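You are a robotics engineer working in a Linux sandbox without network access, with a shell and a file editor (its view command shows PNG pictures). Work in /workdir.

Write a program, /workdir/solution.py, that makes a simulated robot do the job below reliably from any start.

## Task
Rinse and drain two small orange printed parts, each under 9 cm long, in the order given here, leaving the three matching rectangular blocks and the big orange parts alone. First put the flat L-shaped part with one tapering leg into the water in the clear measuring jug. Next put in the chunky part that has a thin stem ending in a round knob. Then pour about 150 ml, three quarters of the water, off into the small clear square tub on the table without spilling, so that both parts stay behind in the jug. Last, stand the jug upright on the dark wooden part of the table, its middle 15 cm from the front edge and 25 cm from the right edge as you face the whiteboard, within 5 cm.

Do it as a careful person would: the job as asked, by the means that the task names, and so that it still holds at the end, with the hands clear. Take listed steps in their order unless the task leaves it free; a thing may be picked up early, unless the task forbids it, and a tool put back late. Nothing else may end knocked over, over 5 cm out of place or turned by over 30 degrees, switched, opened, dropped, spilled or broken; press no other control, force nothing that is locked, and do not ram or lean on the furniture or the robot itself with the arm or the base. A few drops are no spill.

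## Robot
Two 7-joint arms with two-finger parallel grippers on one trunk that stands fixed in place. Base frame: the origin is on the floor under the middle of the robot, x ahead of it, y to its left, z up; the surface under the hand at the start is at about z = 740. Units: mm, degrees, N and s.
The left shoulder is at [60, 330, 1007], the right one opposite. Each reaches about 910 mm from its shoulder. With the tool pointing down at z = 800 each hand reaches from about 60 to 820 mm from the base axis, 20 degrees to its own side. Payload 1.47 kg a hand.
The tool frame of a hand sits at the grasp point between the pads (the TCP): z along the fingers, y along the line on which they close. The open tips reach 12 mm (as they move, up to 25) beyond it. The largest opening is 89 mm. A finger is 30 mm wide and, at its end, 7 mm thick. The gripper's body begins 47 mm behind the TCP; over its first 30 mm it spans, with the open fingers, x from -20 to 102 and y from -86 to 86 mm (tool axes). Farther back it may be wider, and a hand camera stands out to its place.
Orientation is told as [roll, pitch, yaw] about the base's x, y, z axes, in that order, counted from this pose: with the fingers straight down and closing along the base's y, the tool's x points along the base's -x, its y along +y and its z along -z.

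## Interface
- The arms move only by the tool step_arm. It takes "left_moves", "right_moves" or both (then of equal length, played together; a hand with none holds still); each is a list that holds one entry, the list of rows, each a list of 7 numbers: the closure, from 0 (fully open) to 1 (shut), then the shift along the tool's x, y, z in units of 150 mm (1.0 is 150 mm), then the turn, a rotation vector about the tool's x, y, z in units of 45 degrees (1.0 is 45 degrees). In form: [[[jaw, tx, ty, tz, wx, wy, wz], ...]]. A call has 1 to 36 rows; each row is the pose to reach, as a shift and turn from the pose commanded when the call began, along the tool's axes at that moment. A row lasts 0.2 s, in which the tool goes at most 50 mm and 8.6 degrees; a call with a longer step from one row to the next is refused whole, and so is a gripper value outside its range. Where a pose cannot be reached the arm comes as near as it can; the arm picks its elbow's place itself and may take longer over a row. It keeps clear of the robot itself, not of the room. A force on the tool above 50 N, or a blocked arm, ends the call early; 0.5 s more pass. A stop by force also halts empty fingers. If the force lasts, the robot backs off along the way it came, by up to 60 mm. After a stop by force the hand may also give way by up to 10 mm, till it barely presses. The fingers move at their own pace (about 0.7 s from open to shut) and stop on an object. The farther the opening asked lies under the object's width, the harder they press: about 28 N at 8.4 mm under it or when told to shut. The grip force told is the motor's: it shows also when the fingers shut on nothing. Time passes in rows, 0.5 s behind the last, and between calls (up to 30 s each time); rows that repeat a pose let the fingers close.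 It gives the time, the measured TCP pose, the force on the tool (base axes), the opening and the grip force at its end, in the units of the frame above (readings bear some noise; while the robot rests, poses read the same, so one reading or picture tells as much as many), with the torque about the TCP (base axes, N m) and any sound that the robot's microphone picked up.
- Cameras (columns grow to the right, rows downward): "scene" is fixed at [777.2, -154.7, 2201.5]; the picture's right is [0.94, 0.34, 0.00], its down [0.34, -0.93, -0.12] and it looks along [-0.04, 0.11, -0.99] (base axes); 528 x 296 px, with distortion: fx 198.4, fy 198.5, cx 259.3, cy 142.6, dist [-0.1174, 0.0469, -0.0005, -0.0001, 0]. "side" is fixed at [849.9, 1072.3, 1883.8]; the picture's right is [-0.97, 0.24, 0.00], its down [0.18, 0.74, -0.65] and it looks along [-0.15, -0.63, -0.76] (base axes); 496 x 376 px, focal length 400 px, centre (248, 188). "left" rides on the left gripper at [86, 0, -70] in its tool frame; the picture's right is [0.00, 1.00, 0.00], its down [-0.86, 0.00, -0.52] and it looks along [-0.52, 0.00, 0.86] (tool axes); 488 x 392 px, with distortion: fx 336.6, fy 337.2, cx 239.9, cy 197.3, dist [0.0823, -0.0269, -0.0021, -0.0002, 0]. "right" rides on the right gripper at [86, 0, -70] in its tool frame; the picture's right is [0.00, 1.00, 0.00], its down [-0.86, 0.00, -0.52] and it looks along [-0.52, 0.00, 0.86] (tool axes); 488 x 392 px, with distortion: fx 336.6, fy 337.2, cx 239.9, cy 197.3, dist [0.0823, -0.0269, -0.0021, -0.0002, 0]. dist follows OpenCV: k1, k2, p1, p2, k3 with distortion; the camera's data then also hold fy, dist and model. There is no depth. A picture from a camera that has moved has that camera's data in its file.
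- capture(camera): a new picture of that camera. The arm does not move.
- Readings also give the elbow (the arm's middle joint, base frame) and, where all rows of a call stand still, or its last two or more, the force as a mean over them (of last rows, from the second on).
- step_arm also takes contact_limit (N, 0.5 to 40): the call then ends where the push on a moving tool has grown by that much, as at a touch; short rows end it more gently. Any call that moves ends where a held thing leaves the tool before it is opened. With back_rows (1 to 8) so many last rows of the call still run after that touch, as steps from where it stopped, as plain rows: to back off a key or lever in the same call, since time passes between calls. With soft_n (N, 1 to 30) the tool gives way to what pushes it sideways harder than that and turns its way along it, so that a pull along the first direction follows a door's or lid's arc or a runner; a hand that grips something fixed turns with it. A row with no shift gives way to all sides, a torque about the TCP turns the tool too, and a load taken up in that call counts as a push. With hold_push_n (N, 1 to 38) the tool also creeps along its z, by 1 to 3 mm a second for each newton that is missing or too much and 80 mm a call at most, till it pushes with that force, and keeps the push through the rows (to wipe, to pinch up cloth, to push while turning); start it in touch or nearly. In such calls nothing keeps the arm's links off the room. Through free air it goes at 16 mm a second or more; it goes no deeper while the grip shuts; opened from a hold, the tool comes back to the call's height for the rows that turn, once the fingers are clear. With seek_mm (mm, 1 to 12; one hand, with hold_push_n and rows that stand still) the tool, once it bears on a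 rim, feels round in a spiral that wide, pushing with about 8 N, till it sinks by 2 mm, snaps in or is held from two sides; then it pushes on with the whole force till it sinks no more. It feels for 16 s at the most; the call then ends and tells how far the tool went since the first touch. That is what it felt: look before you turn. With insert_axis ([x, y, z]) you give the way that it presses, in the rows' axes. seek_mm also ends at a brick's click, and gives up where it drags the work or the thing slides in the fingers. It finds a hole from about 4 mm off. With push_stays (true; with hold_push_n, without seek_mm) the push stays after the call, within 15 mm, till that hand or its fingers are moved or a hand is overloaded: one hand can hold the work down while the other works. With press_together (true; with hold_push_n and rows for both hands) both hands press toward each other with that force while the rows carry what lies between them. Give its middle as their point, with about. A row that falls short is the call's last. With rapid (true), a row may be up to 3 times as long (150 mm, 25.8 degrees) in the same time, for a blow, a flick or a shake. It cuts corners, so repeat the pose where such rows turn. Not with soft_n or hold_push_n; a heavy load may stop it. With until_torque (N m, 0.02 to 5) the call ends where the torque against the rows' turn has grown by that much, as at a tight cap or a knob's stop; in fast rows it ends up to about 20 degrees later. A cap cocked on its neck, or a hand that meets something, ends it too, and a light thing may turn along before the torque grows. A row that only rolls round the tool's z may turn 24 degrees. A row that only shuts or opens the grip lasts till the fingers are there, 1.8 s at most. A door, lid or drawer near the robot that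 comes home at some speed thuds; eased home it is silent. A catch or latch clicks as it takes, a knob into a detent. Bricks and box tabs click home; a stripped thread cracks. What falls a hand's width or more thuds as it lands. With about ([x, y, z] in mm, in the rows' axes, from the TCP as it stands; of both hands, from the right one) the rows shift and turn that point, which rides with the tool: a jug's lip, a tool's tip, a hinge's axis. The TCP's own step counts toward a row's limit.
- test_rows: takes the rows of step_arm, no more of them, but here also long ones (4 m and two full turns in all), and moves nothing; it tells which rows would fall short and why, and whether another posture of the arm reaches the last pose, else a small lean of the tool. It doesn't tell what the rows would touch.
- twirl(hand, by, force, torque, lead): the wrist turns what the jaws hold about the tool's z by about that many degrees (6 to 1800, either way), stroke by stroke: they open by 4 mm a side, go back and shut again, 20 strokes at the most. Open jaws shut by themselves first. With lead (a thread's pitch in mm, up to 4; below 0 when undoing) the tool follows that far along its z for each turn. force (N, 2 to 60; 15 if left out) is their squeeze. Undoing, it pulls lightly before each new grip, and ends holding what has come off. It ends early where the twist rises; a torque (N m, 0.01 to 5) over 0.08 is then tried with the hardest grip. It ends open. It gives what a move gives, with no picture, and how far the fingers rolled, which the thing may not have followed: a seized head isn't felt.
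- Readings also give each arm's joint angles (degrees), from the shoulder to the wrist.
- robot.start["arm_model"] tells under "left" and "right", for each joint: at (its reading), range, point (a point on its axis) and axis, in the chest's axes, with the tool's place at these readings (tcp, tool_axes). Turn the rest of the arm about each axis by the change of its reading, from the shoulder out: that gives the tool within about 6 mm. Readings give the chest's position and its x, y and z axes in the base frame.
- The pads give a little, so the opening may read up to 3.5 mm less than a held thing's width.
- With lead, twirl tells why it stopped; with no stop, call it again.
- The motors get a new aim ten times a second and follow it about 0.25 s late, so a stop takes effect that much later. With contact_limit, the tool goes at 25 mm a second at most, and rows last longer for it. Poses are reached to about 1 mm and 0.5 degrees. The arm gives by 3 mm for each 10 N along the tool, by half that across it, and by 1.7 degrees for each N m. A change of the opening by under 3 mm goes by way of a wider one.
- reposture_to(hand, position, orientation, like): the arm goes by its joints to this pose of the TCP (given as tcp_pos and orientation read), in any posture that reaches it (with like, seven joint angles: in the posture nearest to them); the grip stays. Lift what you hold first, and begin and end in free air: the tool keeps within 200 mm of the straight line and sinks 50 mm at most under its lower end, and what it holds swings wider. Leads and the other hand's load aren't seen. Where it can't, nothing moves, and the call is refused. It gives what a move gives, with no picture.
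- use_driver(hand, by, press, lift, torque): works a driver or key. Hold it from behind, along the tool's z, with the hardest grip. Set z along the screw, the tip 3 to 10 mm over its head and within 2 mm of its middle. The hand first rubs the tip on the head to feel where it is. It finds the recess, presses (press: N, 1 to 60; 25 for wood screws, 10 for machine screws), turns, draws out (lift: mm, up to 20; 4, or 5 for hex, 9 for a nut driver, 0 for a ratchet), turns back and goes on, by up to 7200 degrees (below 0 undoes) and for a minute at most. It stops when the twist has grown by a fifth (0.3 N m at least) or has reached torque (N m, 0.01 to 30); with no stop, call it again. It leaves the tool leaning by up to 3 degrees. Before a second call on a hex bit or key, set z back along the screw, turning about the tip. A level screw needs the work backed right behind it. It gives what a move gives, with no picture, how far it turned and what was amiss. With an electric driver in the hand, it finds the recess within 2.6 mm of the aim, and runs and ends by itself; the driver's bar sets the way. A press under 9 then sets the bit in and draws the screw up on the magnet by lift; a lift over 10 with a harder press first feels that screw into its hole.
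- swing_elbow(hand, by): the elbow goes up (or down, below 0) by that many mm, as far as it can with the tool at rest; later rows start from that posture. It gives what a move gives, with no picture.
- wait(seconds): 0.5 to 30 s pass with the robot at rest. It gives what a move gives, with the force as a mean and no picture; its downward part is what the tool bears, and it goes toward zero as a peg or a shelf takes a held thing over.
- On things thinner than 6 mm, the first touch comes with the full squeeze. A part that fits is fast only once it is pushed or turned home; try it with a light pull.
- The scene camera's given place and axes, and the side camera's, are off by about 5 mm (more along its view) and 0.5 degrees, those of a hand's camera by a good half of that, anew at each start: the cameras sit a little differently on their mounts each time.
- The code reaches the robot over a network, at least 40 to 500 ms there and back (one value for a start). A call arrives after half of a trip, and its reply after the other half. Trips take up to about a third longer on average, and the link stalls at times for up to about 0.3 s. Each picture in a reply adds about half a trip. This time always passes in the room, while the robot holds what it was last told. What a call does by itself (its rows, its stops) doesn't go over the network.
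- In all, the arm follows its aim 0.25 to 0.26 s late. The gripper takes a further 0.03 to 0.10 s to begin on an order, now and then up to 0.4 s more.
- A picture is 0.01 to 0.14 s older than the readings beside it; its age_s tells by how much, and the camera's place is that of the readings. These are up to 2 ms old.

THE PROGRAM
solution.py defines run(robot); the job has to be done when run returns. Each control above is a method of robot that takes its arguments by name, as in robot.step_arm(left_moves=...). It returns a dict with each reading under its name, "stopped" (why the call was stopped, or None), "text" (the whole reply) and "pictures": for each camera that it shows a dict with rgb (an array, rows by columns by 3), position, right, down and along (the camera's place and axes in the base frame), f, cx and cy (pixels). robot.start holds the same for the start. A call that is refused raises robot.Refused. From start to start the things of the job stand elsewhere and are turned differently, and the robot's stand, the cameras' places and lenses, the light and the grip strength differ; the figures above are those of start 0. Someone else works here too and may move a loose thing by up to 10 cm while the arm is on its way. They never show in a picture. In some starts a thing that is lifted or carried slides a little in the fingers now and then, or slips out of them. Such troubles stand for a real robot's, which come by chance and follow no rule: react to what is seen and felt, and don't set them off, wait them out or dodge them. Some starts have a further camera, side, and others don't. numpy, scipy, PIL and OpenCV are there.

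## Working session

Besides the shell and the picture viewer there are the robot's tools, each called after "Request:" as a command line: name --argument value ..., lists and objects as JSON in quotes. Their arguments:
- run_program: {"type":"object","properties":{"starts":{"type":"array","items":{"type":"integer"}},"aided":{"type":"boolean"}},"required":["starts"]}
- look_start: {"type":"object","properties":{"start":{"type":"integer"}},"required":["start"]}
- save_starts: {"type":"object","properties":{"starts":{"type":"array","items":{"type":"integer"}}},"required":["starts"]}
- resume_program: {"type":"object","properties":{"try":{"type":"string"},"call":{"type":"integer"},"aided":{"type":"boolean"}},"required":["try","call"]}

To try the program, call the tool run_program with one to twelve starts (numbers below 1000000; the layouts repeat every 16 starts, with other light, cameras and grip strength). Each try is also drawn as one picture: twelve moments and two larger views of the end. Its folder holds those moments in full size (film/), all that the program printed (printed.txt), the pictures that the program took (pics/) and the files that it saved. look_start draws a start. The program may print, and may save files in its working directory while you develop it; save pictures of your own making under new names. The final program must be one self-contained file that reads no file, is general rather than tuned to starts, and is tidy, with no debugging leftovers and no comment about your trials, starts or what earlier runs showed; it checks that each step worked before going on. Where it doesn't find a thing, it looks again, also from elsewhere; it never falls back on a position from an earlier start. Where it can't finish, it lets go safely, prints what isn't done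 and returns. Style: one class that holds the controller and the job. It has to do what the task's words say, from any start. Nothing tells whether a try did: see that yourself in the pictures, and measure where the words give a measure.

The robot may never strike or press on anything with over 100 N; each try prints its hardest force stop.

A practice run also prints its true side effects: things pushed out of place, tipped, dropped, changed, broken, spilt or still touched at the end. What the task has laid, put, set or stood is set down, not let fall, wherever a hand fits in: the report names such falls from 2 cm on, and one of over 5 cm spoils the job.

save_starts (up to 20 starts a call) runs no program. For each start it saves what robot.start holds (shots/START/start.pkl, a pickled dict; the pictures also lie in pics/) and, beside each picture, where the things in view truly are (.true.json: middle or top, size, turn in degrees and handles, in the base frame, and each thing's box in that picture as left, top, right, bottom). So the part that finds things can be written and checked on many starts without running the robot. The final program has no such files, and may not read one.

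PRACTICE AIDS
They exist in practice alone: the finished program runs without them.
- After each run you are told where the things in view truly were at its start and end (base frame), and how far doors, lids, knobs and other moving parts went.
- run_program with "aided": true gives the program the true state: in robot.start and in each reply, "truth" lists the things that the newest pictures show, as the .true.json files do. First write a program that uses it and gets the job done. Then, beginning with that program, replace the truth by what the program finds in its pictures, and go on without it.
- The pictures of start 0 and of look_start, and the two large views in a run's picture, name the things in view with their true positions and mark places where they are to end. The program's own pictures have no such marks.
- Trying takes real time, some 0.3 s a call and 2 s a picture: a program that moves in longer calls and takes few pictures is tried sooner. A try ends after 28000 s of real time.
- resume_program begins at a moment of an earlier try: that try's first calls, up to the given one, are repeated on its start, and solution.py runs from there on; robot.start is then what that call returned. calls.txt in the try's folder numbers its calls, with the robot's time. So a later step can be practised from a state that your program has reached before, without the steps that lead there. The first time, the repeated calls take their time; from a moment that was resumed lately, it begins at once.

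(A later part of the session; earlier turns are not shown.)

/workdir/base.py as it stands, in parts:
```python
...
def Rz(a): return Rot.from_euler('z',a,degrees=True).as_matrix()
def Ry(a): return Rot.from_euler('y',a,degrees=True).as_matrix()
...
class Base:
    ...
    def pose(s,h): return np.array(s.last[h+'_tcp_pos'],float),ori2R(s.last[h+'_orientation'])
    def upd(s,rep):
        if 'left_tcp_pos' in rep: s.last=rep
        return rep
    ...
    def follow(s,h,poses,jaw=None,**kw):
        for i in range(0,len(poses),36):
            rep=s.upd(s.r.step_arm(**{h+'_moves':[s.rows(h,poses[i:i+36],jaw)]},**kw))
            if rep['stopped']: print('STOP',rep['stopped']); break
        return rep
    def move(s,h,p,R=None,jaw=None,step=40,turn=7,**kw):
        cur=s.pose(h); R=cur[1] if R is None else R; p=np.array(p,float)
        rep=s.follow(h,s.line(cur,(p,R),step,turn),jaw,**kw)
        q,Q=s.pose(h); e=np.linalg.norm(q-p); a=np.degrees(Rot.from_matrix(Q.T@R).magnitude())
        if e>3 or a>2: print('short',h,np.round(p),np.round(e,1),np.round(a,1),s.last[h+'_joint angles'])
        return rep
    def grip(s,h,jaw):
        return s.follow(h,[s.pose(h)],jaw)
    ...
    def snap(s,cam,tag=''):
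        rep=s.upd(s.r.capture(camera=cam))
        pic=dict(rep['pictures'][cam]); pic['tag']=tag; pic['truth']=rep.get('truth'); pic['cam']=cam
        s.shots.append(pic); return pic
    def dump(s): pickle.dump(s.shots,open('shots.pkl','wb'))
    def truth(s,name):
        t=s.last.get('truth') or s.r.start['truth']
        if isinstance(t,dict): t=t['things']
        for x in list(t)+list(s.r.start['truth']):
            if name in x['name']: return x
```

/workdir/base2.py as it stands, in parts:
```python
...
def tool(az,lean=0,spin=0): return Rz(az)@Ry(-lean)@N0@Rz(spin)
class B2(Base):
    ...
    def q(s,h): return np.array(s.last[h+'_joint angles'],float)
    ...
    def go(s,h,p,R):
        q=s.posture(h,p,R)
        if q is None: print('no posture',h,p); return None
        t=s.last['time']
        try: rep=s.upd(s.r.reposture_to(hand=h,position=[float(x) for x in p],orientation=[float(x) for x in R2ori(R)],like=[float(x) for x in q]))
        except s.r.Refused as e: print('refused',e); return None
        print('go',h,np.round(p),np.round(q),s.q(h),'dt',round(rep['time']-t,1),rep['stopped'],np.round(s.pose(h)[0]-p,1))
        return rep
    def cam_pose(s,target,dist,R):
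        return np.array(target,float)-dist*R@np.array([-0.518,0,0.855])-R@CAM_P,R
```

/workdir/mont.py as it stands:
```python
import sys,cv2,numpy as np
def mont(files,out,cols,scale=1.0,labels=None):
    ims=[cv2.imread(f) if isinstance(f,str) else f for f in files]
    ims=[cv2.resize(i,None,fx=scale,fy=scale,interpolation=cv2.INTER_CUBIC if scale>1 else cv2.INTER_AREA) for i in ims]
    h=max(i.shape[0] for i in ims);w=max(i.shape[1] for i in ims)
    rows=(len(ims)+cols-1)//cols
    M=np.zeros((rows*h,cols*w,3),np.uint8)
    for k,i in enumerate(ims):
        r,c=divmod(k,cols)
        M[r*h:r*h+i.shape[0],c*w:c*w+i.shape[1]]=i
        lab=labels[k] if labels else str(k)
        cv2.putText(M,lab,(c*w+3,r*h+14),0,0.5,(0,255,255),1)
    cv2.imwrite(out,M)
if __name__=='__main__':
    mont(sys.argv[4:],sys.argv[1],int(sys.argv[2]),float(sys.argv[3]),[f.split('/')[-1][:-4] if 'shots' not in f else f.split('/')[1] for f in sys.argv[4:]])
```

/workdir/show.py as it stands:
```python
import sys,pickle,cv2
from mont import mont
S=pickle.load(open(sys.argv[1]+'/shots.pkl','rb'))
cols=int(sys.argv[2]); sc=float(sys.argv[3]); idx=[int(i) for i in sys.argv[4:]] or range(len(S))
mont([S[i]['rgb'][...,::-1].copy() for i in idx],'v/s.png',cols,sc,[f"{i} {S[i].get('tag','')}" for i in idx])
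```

Request:
run_program --starts '[0]'

```text
start 0: the program ran to its end; ended at 30 s after 24 calls; force stops 0; side effects: jug is still touched; picture: runs/004_start0/film.png
truly, at the start (base frame, mm): printed gripper finger middle [684.0, 448.0, 747.0], turned -92.0 degrees; measuring jug middle [482.0, -25.0, 812.0], turned -90.0 degrees; printed pivot arm middle [679.0, 2.0, 753.0], turned -21.0 degrees; empty parts tub middle [457.0, 135.0, 782.0], turned -2.0 degrees; work table top [763.0, 190.0, 740.0], turned -90.0 degrees
truly, at the end (base frame, mm): printed gripper finger middle [684.0, 448.0, 747.0], turned -92.0 degrees; measuring jug middle [498.0, 13.0, 815.0], turned -100.0 degrees; printed pivot arm middle [679.0, 2.0, 753.0], turned -21.0 degrees; empty parts tub middle [467.0, 132.0, 782.0], turned -4.0 degrees; work table top [763.0, 190.0, 740.0], turned -90.0 degrees; signal wire middle [594.0, -16.0, 741.0]; signal wire middle [596.0, -14.0, 741.0]; bus adapter board middle [661.0, -120.0, 746.0], turned 164.0 degrees; bus adapter board middle [662.0, -170.0, 746.0], turned -29.0 degrees; printed mount block middle [550.0, 170.0, 748.0], turned -87.0 degrees; voltage converter board middle [657.0, -224.0, 748.0], turned 118.0 degrees; signal wire middle [740.0, -189.0, 742.0]; printed mount block middle [550.0, 235.0, 748.0], turned -95.0 degrees; signal wire middle [740.0, -195.0, 742.0]; hex key middle [783.0, 94.0, 742.0], turned -90.0 degrees; signal wire middle [740.0, -202.0, 742.0]
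truly, parts that move: block two brass insert slides from 0 (shut) to 4 (open) mm: 0 at the start, 0 to 0 on the way, 0 at the end
solution.py:125: UserWarning: Gimbal lock detected. Setting third angle to zero since it is not possible to uniquely determine all angles.
  rep=b.go('left',P,tool(-45,90))
go left [560. -20. 930.] [ -8.  54.  41. 130. -23. -73. -28.] [-30.2  81.   71.4 134.3 -17.1 -60.2 -68.1] dt 4.5 None [ 0.3 -0.3  8.1]
go right [ 474.   14. 1155.] [ 35. -11.   3. 110.   5.  50.  -9.] [ 35.8 -11.    2.5 110.    5.2  50.3  -9. ] dt 3.6 None [-0.2  0.  -0.5]
short left [560. -20. 930.] 7.6 1.3 [-30.2, 80.6, 71.4, 134.4, -16.7, -60.2, -68.1]
short left [560. -20. 930.] 6.7 2.5 [-10.2, 55.4, 45.2, 131.0, -20.2, -71.1, -120.3]
```

```bash
cd /workdir; python3 show.py runs/004_start0 4 1 0 2 4 6 8 9 10 11 1 3 5 7
```

```text
(no output)
```

View /workdir/v/s.png

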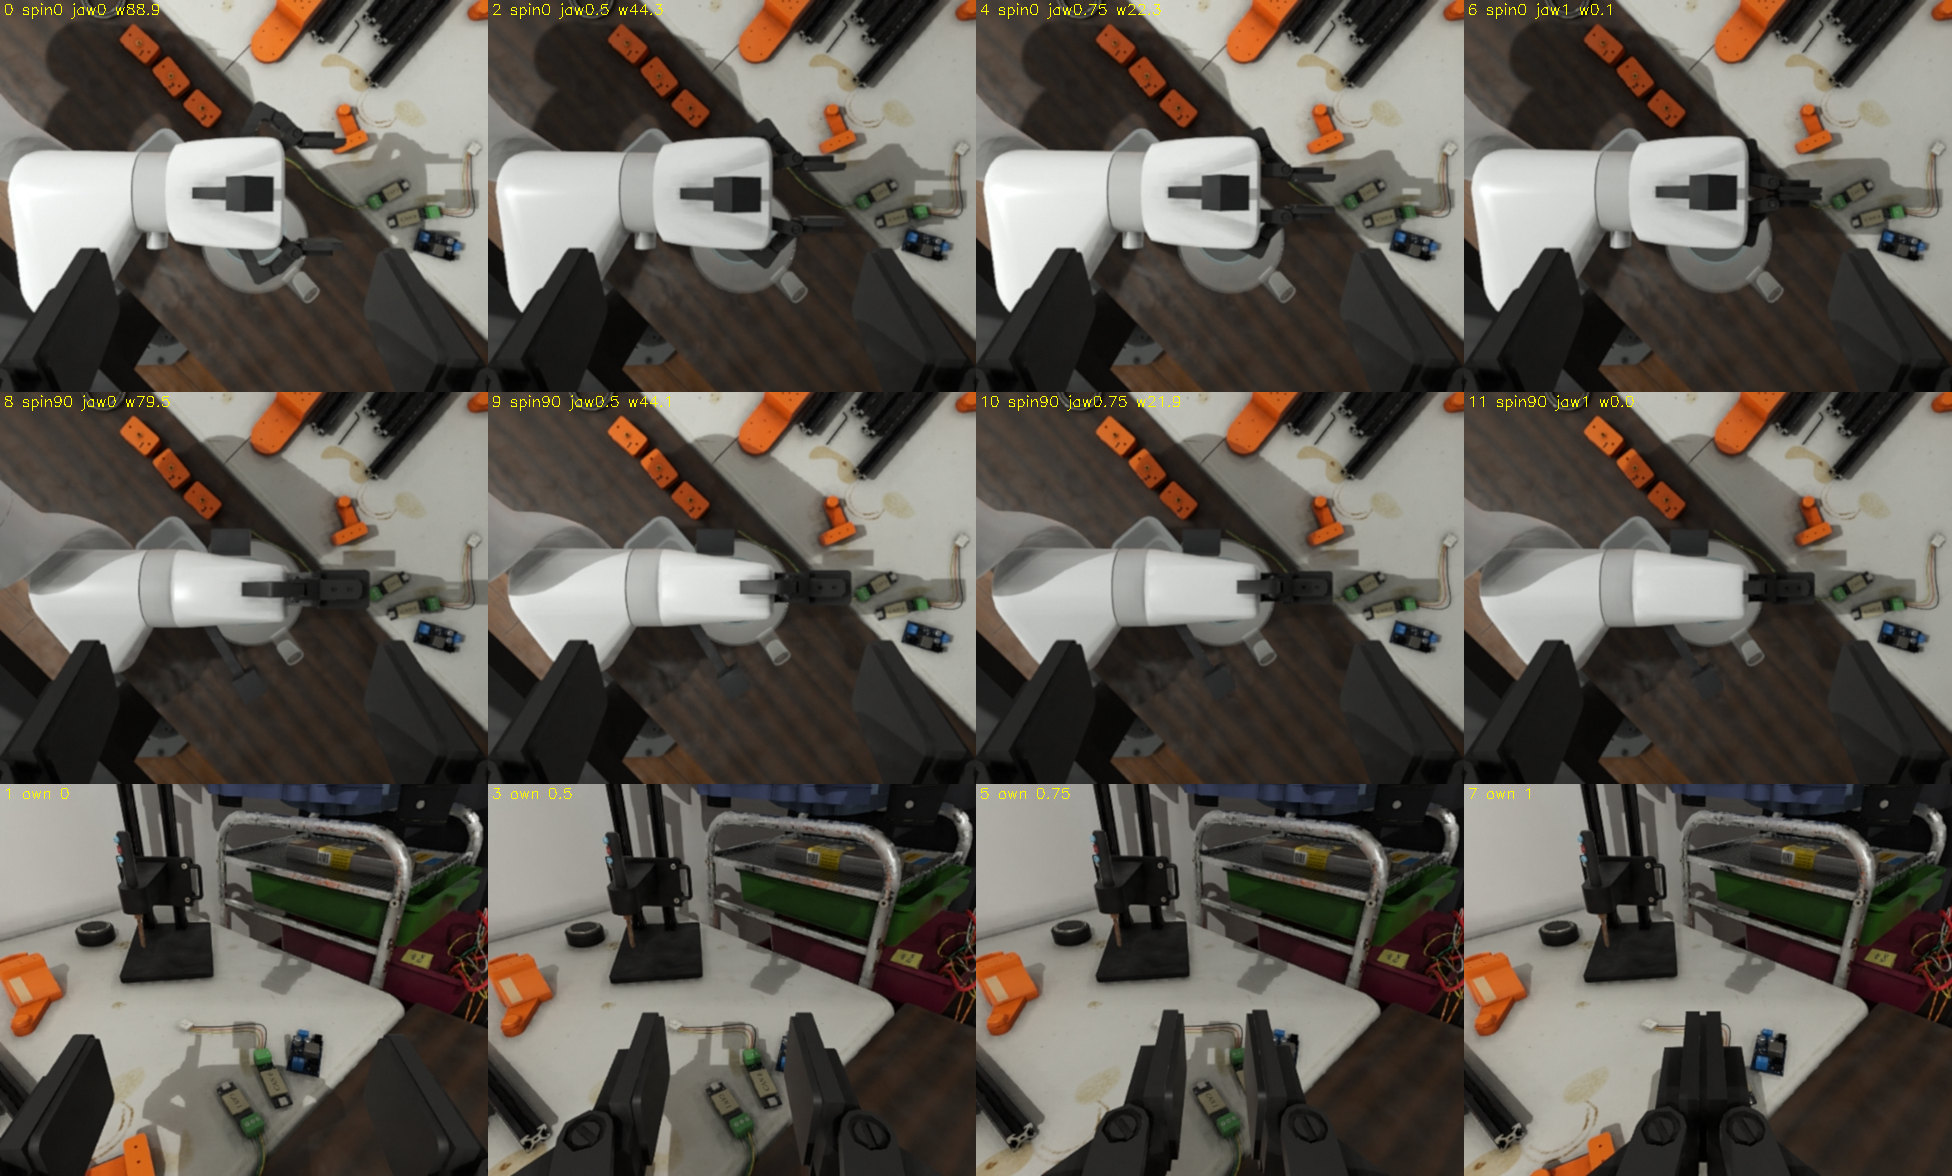

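```bash
cd /workdir; cat > cam.py <<'E'
class View:
    """One picture with its camera."""
    def __init__(self, pic):
        self.rgb = np.ascontiguousarray(pic['rgb'])
        self.position = np.array(pic['position'], float)
        self.axes = np.array([pic['right'], pic['down'], pic['along']], float)
        self.K = np.array([[pic['f'], 0, pic['cx']], [0, pic.get('fy', pic['f']), pic['cy']], [0, 0, 1.0]])
        self.dist = np.array(pic.get('dist', np.zeros(5)), float)

    def project(self, points):
        c = (np.asarray(points, float) - self.position) @ self.axes.T
        z = np.maximum(c[..., 2], 1e-3)
        x, y = np.clip(c[..., 0] / z, -1.6, 1.6), np.clip(c[..., 1] / z, -1.3, 1.3)
        k1, k2, p1, p2, k3 = self.dist
        r = x * x + y * y
        g = 1 + r * (k1 + r * (k2 + r * k3))
        u = x * g + 2 * p1 * x * y + p2 * (r + 2 * x * x)
        v = y * g + p1 * (r + 2 * y * y) + 2 * p2 * x * y
        return np.stack([u * self.K[0, 0] + self.K[0, 2], v * self.K[1, 1] + self.K[1, 2]], -1)

    def on_plane(self, pixels, z):
        n = cv2.undistortPoints(np.array(pixels, float).reshape(-1, 1, 2), self.K, self.dist)[:, 0]
        rays = np.c_[n, np.ones(len(n))] @ self.axes
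        return self.position + rays * ((z - self.position[2]) / rays[:, 2])[:, None]
E
cat > lib.py <<'E'
for _f in('base.py','kin.py','base2.py','cam.py'): exec(open('/workdir/'+_f).read())
from mont import mont
import json
np.set_printoptions(precision=1,suppress=True,linewidth=170)
def load(run): return pickle.load(open(run+'/shots.pkl','rb'))
def plane(v,o,ex,ey,xr,yr,s=3,grid=10):
    xs=np.arange(xr[0],xr[1],1/s); ys=np.arange(yr[0],yr[1],1/s)
    P=np.array(o,float)+xs[None,:,None]*np.array(ex,float)+ys[:,None,None]*np.array(ey,float)
    uv=v.project(P).astype(np.float32)
    im=cv2.remap(v.rgb[...,::-1].copy(),uv[...,0],uv[...,1],cv2.INTER_CUBIC)
    if grid:
        for x in range(int(np.ceil(xr[0]/grid))*grid,xr[1],grid):
            for y in range(int(np.ceil(yr[0]/grid))*grid,yr[1],grid):
                cv2.circle(im,(int((x-xr[0])*s),int((y-yr[0])*s)),2 if x==0 or y==0 else 1,(0,255,0) if x%50==0 or y%50==0 else (255,128,0),-1)
        for x in range(int(np.ceil(xr[0]/50))*50,xr[1],50): cv2.putText(im,str(x),(int((x-xr[0])*s),im.shape[0]-4),0,0.45,(0,255,255))
        for y in range(int(np.ceil(yr[0]/50))*50,yr[1],50): cv2.putText(im,str(y),(0,int((y-yr[0])*s)),0,0.45,(0,255,255))
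    return im
E
cat > t2.py <<'E'
from lib import *
S=load('runs/004_start0'); ims=[]
for i in(0,4,10):
    p,R=S[i]['other']; v=View(S[i])
    ims.append(plane(v,p,R[:,2],R[:,1] if i<8 else R[:,0],(-200,40),(-100,115),2.5))
S=load('runs/002_start0')
J=[482,-25,740]
ims.append(plane(View(S[2]),J,[0,1,0],[0,0,-1],(-120,90),(-170,10),3))
ims.append(plane(View(S[0]),[482,-25,885],[0,1,0],[1,0,0],(-120,90),(-90,90),3))
ims.append(plane(View(S[14]),[457,135,825],[0,1,0],[1,0,0],(-60,60),(-54,54),5))
mont(ims,'v/s.png',3)
E
python3 t2.py
```

```text
(no output)
```

View /workdir/v/s.png

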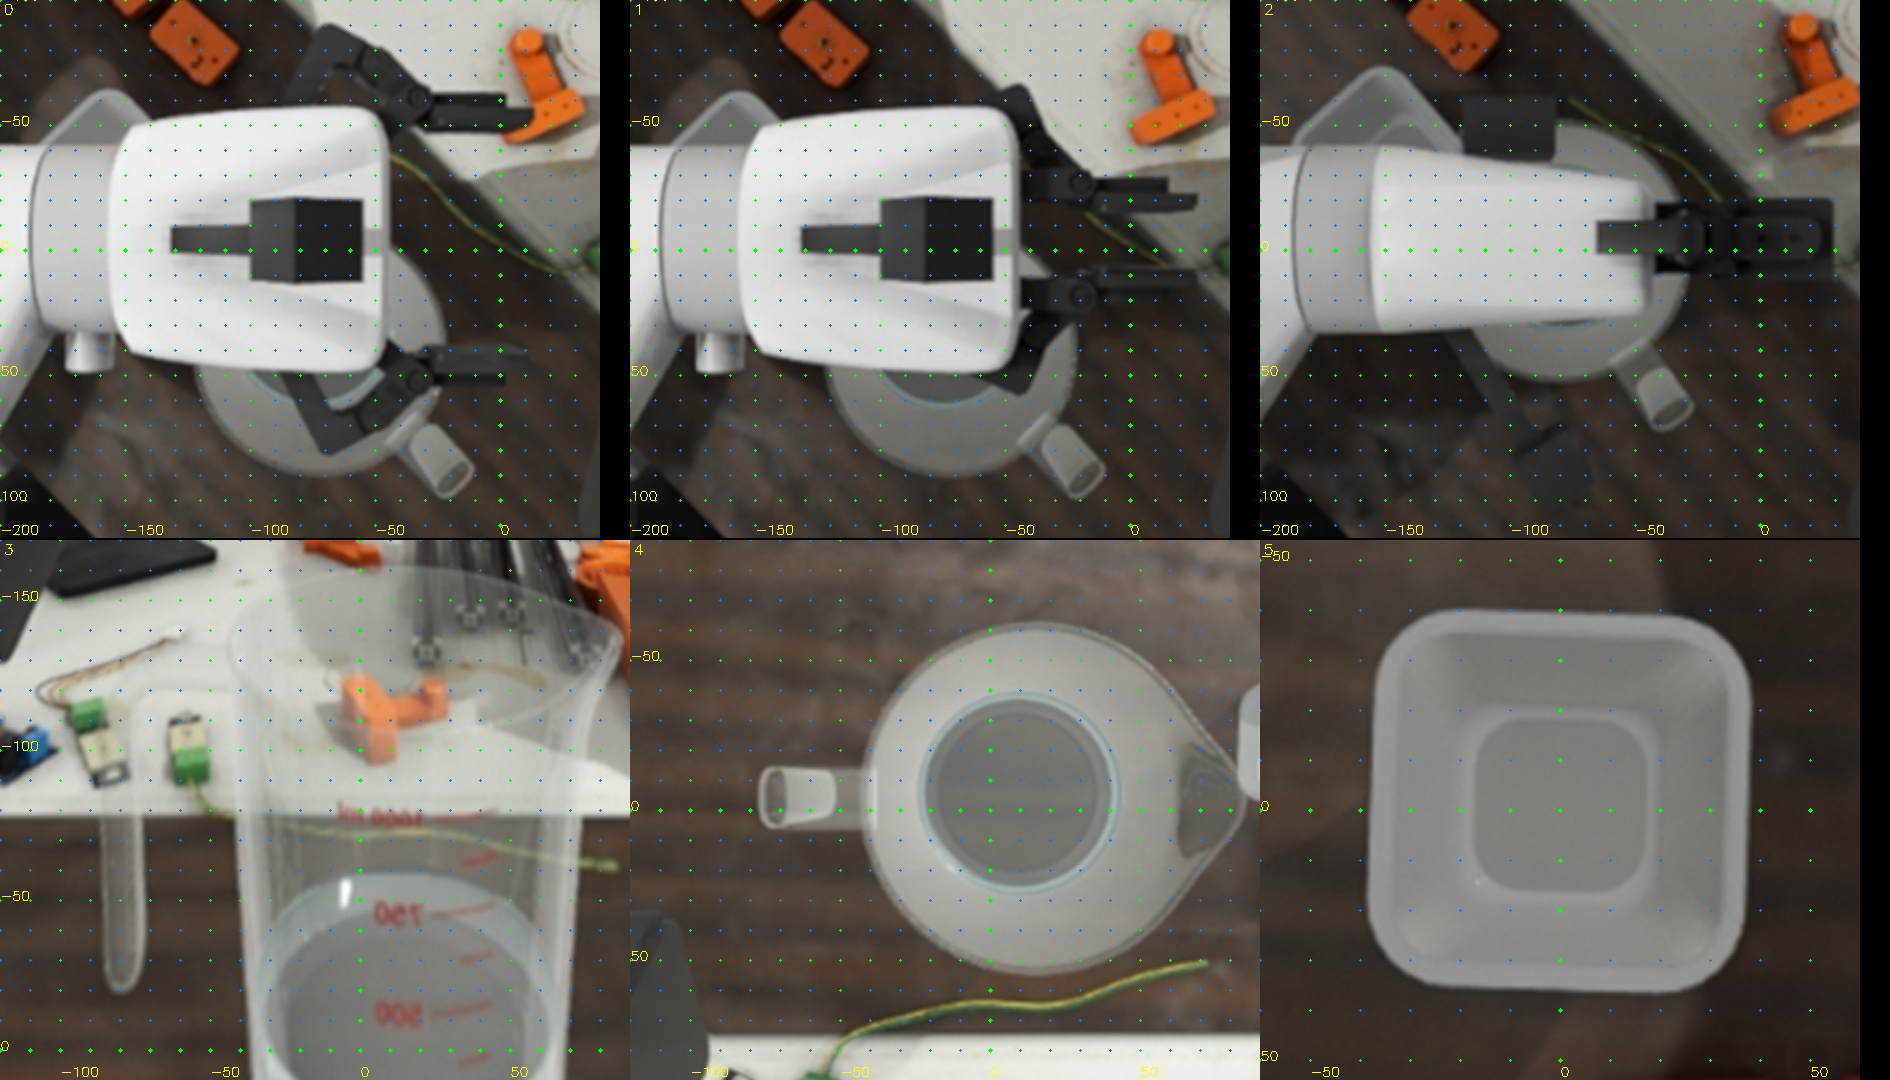

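```bash
cd /workdir; cat > t3.py <<'E'
from lib import *
S=load('runs/002_start0'); ims=[]
RA=Rz(-92); RB=Rz(-21)
for i in(11,12): ims.append(plane(View(S[i]),[684,448,755],RA[:,0],RA[:,1],(-50,50),(-50,50),6))
ims.append(plane(View(S[6]),[679,2,766],RB[:,0],RB[:,1],(-50,50),(-50,50),6))
for i in(7,8,9): ims.append(plane(View(S[i]),[679,2,766],RB[:,0],RB[:,1],(-50,50),(-50,50),6))
mont(ims,'v/s.png',3)
E
python3 t3.py
```

```text
(no output)
```

View /workdir/v/s.png

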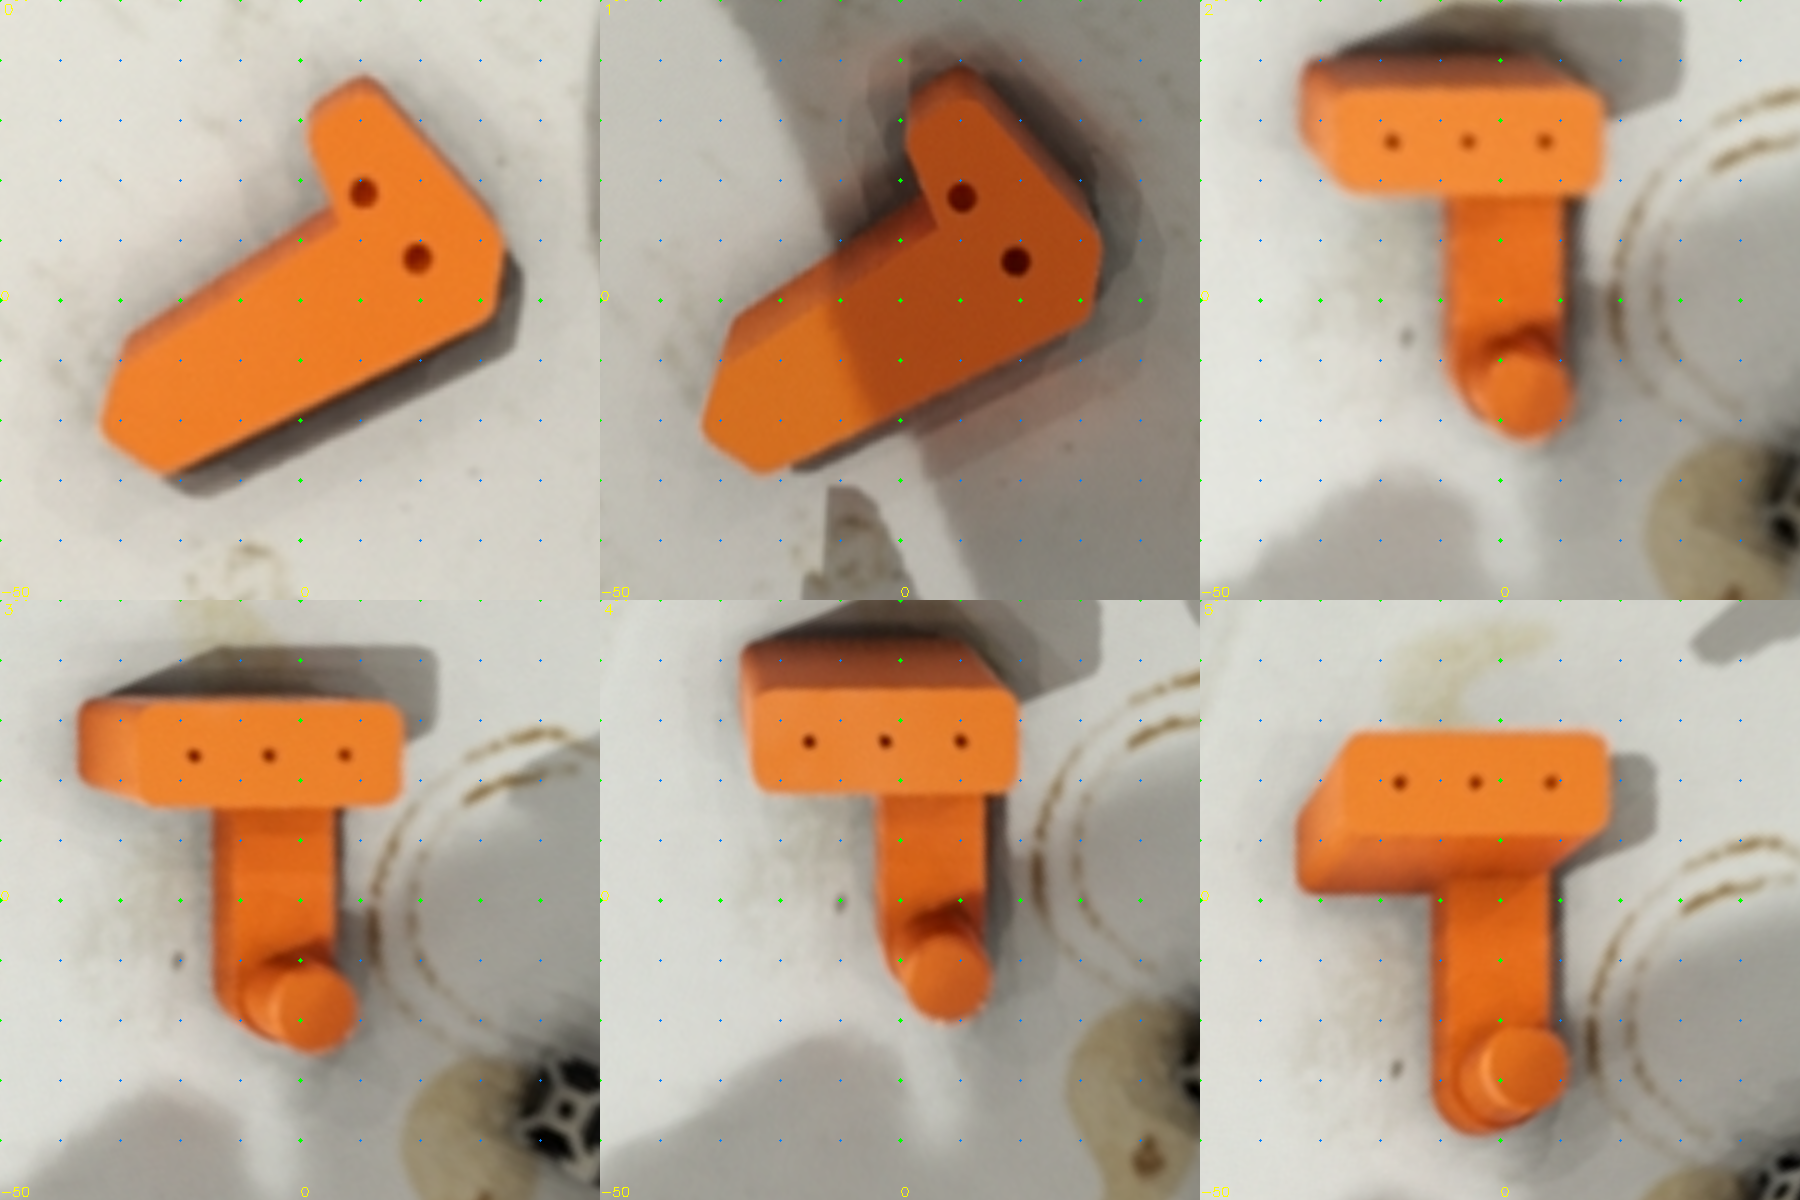

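```bash
cd /workdir; cat > t2.py <<'E'
from lib import *
S=load('runs/002_start0'); ims=[]
J=[477,-10,740]
for i in(1,2,3): ims.append(plane(View(S[i]),J,[0,1,0],[0,0,-1],(-120,80),(-170,10),3))
mont(ims,'v/s.png',3)
E
python3 t2.py
```

```text
(no output)
```

View /workdir/v/s.png

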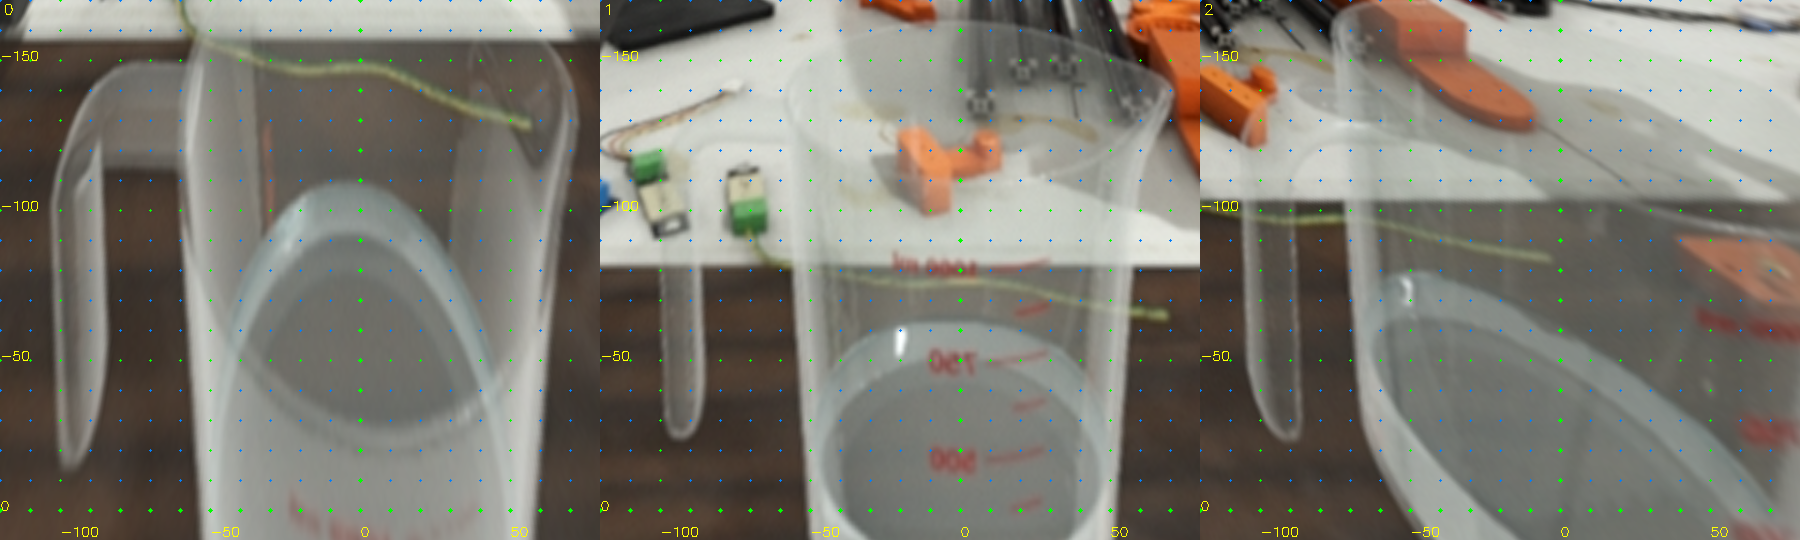

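```bash
cd /workdir; cat > ex3.py <<'E'
def run(robot):
    b=B2(robot)
    T={n:b.truth(n) for n in('jug','tub','finger','pivot')}
    J=np.array(T['jug']['centre'],float); jaz=T['jug']['yaw']+180
    J=J+Rz(jaz)@[15,0,0]; J[2]=740
    tub=np.array(T['tub']['centre'],float)
    def F(h,sec=4):
        r=b.upd(robot.wait(seconds=sec)); return r[h+'_mean force'],r[h+'_moment']
    def az_of(h,p):
        d=p-b.arms[h].shoulder; return np.degrees(np.arctan2(d[1],d[0]))
    for h,n,g,ang,mid in(('left','finger',[-6.6,8.8],-28,[0,-2]),('right','pivot',[0,-23],90,[0,0])):
        c=np.array(T[n]['centre'],float); Rp=Rz(T[n]['yaw']); p=c+Rp@[*g,0]; p[2]=768
        az=T[n]['yaw']+ang; a0=az_of(h,p); az=a0+(az-a0+90)%180-90
        R=tool(az)
        b.go(h,p+[0,0,150],R); print('empty',F(h))
        b.move(h,p+[0,0,25],R,jaw=0.25); b.snap(h,n+' above')
        rep=b.move(h,p,R,step=10); rep=b.grip(h,1); print(rep['text'] if h=='left' else '',rep[h+'_gripper_width'],rep[h+'_force'])
        b.move(h,p+[0,0,200],R,step=25); b.snap(h,n+' held'); print('held',F(h),b.last[h+'_gripper_width'])
        off=R.T@(Rp@[*(np.array(mid)-g),0]); R=tool(az_of(h,J)); q=J-R@off; q[2]=970
        b.move(h,q,R); b.snap(h,'over jug'); q[2]=842
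        rep=b.move(h,q,R,step=20,contact_limit=4); b.snap(h,'in jug'); print(rep['stopped'],b.pose(h)[0])
        rep=b.grip(h,1-(b.last[h+'_gripper_width']+14)/89); print(rep['text'][-300:])
        q[2]=1000; b.move(h,q,R); b.snap(h,'after'); print(b.truth(n))
        b.move(h,[330,480 if h=='left' else -300,1100],tool(0),jaw=0)
    h='right'; lean=65
    G=tool(0,lean); gp=np.array([-97,0,108.])
    def tp(lip,az,tilt):
        Rj=Rz(az)@Ry(tilt); return np.array(lip)+Rj@(gp-[69,0,140]),Rj@G
    lip0=J+Rz(jaz)@[69,0,140]
    p,R=tp(lip0,jaz,0)
    b.go(h,p-R[:,2]*70+[0,0,60],R); b.snap(h,'pre'); b.move(h,p-R[:,2]*70,R); print('empty',F(h,10))
    b.move(h,p,R,step=15); b.snap(h,'at handle'); rep=b.grip(h,1); print(rep[h+'_gripper_width'],rep[h+'_gripper_force'],rep[h+'_force'],rep[h+'_moment']); b.snap(h,'gripped')
    b.move(h,p+[0,0,20],R,step=4); b.snap(h,'lifted'); print('lifted',F(h,10),b.truth('jug'))
    b.move(h,p+[0,0,110],R,step=15)
    paz=az_of(h,tub); u=Rz(paz)@[1,0,0]
    lip=tub-8*u; lip[2]=990
    b.move(h,*tp(lip,paz,0),step=15,turn=3); b.snap(h,'over tub'); print('over',F(h,10),b.truth('jug'))
    def zl(t): return np.interp(t,[0,30,45,55,72],[990,945,895,868,852])
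    t=0
    b.go('left',*b.cam_pose(tub+[0,0,60],330,tool(-50,70)))
    for t2 in(30,45,50,53,56,58,60,62,64,66,68,70,71,72):
        ts=np.linspace(t,t2,int(np.ceil((t2-t)/(2 if t2<=45 else 0.4)))+1)[1:]
        rep=b.follow(h,[tp([lip[0],lip[1],zl(x)],paz,x) for x in ts]); t=t2
        if t in(56,62,66,70): b.snap(h,f'tilt {t}'); b.snap('left',f'tilt {t}')
        f1=F(h,3); f2=F(h,6); print('tilt',t,f1,f2,b.truth('jug').get('tilt'),b.last[h+'_gripper_width'],b.last[h+'_joint angles'],[l for l in rep['text'].split('\n') if 'sound' in l or 'hear' in l])
    print(b.last['truth'])
    b.follow(h,[tp([lip[0],lip[1],zl(x)],paz,x) for x in np.linspace(t,0,30)[1:]]); print('back',F(h,10)); b.snap(h,'back'); b.snap('left','back')
    goal=np.array([T['jug']['centre'][0]*0+420,-170,740.]); faz=70
    lipg=goal+Rz(faz)@[69,0,140]
    b.move(h,*tp(lipg+[0,0,110],faz,0),step=20,turn=4); b.move(h,*tp(lipg+[0,0,20],faz,0),step=15)
    rep=b.move(h,*tp(lipg-[0,0,10],faz,0),step=3,contact_limit=5); print(rep['stopped'],b.pose(h)[0],F(h))
    b.grip(h,0); p,R=b.pose(h); b.move(h,p-R[:,2]*80,R); b.move(h,p-R[:,2]*80+[0,0,150],R); b.snap(h,'end'); b.snap('left','end')
    b.dump()
E
cat base.py kin.py base2.py ex3.py > solution.py
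```

```text
(no output)
```

Request:
run_program --starts '[0]' --aided true

```text
start 0: the program crashed; ended at 201 s after 71 calls; force stops 0; side effects: jug tipped; jug is still touched; picture: runs/005_start0/film.png
truly, at the start (base frame, mm): printed gripper finger middle [684.0, 448.0, 747.0], turned -92.0 degrees; measuring jug middle [482.0, -25.0, 812.0], turned -90.0 degrees; printed pivot arm middle [679.0, 2.0, 753.0], turned -21.0 degrees; empty parts tub middle [457.0, 135.0, 782.0], turned -2.0 degrees; work table top [763.0, 190.0, 740.0], turned -90.0 degrees
truly, at the end (base frame, mm): printed gripper finger middle [394.0, 47.0, 864.0], turned 131.0 degrees; measuring jug middle [379.0, 43.0, 907.0], turned -130.0 degrees; printed pivot arm middle [361.0, 30.0, 870.0], turned -137.0 degrees; empty parts tub middle [457.0, 135.0, 782.0], turned -2.0 degrees; work table top [763.0, 190.0, 740.0], turned -90.0 degrees; block two brass insert middle [550.0, 235.0, 757.0], slid to 0.0 (shut 0.0, open 4.0); printed mount block middle [550.0, 235.0, 748.0], turned -95.0 degrees; printed mount block middle [550.0, 300.0, 748.0], turned -86.0 degrees; block three brass insert middle [550.0, 170.0, 757.0], slid to 0.0 (shut 0.0, open 4.0); printed mount block middle [550.0, 170.0, 748.0], turned -87.0 degrees; signal wire middle [594.0, -16.0, 741.0]; signal wire middle [596.0, -14.0, 741.0]; new ring bearing middle [562.0, 390.0, 743.0], turned -90.0 degrees; cycloid disc middle [562.0, 480.0, 744.0], turned -90.0 degrees; bus adapter board middle [661.0, -120.0, 746.0], turned 164.0 degrees; bus adapter board middle [662.0, -170.0, 746.0], turned -29.0 degrees
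truly, parts that move: motor six rotor turns from 0 (shut) to 360 (open) degrees: 0 at the start, 0 to 0 on the way, 0 at the end; block two brass insert slides from 0 (shut) to 4 (open) mm: 0 at the start, 0 to 0 on the way, 0 at the end; block three brass insert slides from 0 (shut) to 4 (open) mm: 0 at the start, 0 to 0 on the way, 0 at the end; block one brass insert slides from 0 (shut) to 4 (open) mm: 0 at the start, 0 to 0 on the way, 0 at the end
6   75.  -136. ] dt 4.1 None [ 0.2 -0.3 -0.4]
empty ([0.08, 0.07, 0.05], [0.03, 0.0, 0.02])
21.5 27.4 [0.2, 0.3, 0.8] [0.01, 0.05, -0.01]
lifted ([-0.05, 0.05, -3.92], [-0.32, 0.03, 0.03]) {'name': 'measuring jug', 'centre': [480.0, -31.0, 830.0], 'size': [173.0, 120.0, 145.0], 'yaw': -89.0, 'tilt': 1, 'foot_top_z': [756.0, 904.0], 'handles': [[482.0, -112.0, 838.0]]}
over ([-0.14, -0.02, -3.91], [-0.27, 0.19, -0.01]) {'name': 'measuring jug', 'centre': [392.0, 62.0, 919.0], 'size': [173.0, 120.0, 145.0], 'yaw': -130.0, 'tilt': 2, 'foot_top_z': [843.0, 995.0], 'handles': [[341.0, 0.0, 929.0]]}
go left [348. 265. 994.] [  36.  -38.  -79.  162. -125.  -42.   42.] [  34.6  -35.   -78.9  162.8 -122.3  -43.8   39.3] dt 3.6 None [-0.4  0.3 -0.2]
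tilt 30 ([0.16, -0.09, -3.96], [-0.13, 0.13, 0.0]) ([0.03, 0.1, -3.98], [-0.12, 0.1, 0.02]) 32 21.5 [119.8, -16.5, -55.2, 122.0, 144.4, -36.8, -145.0] []
tilt 45 ([0.1, -0.05, -3.95], [-0.08, 0.04, 0.01]) ([-0.22, 0.01, -3.97], [-0.06, 0.05, 0.0]) 47 21.5 [169.5, -28.6, -96.6, 102.6, 139.1, -58.9, -144.9] []
tilt 50 ([0.03, -0.07, -4.02], [-0.07, 0.05, -0.02]) ([-0.09, -0.04, -3.98], [-0.06, 0.02, 0.02]) 51 21.5 [175.2, -43.8, -90.2, 97.2, 125.6, -73.1, -137.2] []
tilt 53 ([0.07, -0.03, -3.97], [-0.03, 0.05, 0.02]) ([-0.02, 0.06, -3.93], [-0.06, 0.03, 0.0]) 51 21.5 [175.2, -43.8, -90.2, 97.2, 125.6, -73.1, -137.2] []
tilt 56 ([0.04, -0.07, -3.98], [-0.07, 0.04, 0.03]) ([-0.01, 0.0, -3.93], [-0.05, 0.04, -0.02]) 51 21.5 [175.2, -43.8, -90.2, 97.2, 125.6, -73.1, -137.2] []
tilt 58 ([0.1, 0.02, -3.74], [-0.05, 0.03, -0.01]) ([0.02, -0.01, -3.93], [-0.05, 0.05, 0.0]) 51 21.5 [175.2, -43.8, -90.2, 97.2, 125.6, -73.1, -137.2] []
Traceback (most recent call last):
  File "solution.py", line 164, in run
    rep=b.follow(h,[tp([lip[0],lip[1],zl(x)],paz,x) for x in ts]); t=t2
  File "solution.py", line 30, in follow
    rep=s.upd(s.r.step_arm(**{h+'_moves':[s.rows(h,poses[i:i+36],jaw)]},**kw))
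              ~~~~~~~~~~~~^^^^^^^^^^^^^^^^^^^^^^^^^^^^^^^^^^^^^^^^^^^^^^^^^^^
Refused: row 1 steps farther than a row can; nothing moved
```

```bash
cd /workdir; head -c 5000 runs/005_start0/printed.txt | grep -v -E "^(right_|left_|chest|time)" | cut -c1-260 | head -24; ls runs/005_start0/pics | grep png | tr '\n' ' '; cd runs/005_start0/pics; python3 /workdir/mont.py /workdir/v/s.png 5 0.8 $(ls *.png | grep -v ^000)
```

```text
go left [693. 454. 918.] [-7. 38. -6. 72.  4. 70. 47.] [-6.6 38.  -6.9 71.6  4.6 70.9 46.3] dt 4.5 None [-0.2  0.3 -0.2]
empty ([-0.03, -0.11, 0.03], [0.0, 0.02, -0.02])
left joints allow a turn about the tool's z of: [250.0, -150.0]
held ([-0.01, 0.01, -0.24], [-0.01, 0.01, 0.0]) 24.3
STOP stopped in row 7 (left hand): the force on the tool changed by as much as was asked; the commanded pose now lies on the row's line, as far along as the tool got
short left [486. -22. 842.] 9.0 0.4 [23.0, 24.0, 18.5, 106.7, -9.4, 50.6, 6.8]
stopped in row 7 (left hand): the force on the tool changed by as much as was asked; the commanded pose now lies on the row's line, as far along as the tool got [485.4 -22.  850.9]
h: 88.9
left joints allow a turn about the tool's z of: [210.0, -180.0]
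{'name': 'printed gripper finger', 'centre': [478.0, -17.0, 768.0], 'size': [68.0, 64.0, 15.0], 'yaw': 172.0, 'tilt': 1, 'foot_top_z': [760.0, 776.0]}
short left [ 330.  480. 1100.] 4.3 0.2 [-6.0, -33.7, -15.7, 123.6, -8.6, 89.0, -19.1]
go right [671. -19. 918.] [ 29.  50.  -4.  51.   3.  79. -43.] [ 29.   49.9  -4.2  51.5   3.   78.7 -43.1] dt 2.9 None [-0.2 -0.5  0. ]
empty ([0.02, 0.01, 0.05], [-0.01, -0.02, -0.02])
 46.0 [0.2, -0.1, -0.1]
held ([-0.02, -0.11, -0.22], [0.0, -0.02, -0.02]) 46.0
short right [464. -24. 970.] 3.4 0.3 [40.2, 7.0, -2.8, 108.0, 0.5, 65.0, 0.2]
STOP stopped in row 7 (right hand): the force on the tool changed by as much as was asked; the commanded pose now lies on the row's line, as far along as the tool got
short right [464. -24. 842.] 13.1 0.3 [42.0, 14.9, -5.2, 117.9, 1.9, 47.0, -1.3]
stopped in row 7 (right hand): the force on the tool changed by as much as was asked; the commanded pose now lies on the row's line, as far along as the tool got [465.  -24.6 855. ]
idth: 57.6
right joints allow a turn about the tool's z of: [210.0, -180.0]
short right [ 464.  -24. 1000.] 3.4 0.4 [41.3, 5.7, -4.4, 105.1, 0.7, 69.4, -0.8]
{'name': 'printed pivot arm', 'centre': [469.0, -20.0, 779.0], 'size': [46.0, 65.0, 26.0], 'yaw': -78.0, 'tilt': 22, 'foot_top_z': [753.0, 806.0]}
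short right [ 330. -300. 1100.] 3.4 0.2 [26.7, -40.5, -12.6, 128.3, -8.0, 91.6, 17.0]
000_left.png 000_right.png 000_scene.png 000_side.png 005_left.png 010_left.png 014_left.png 017_left.png 020_left.png 027_right.png 032_right.png 036_right.png 039_right.png 042_right.png 046_right.png 052_right.png 054_right.png 057_right.png 063_right.png 085_right.png 086_left.png 
```

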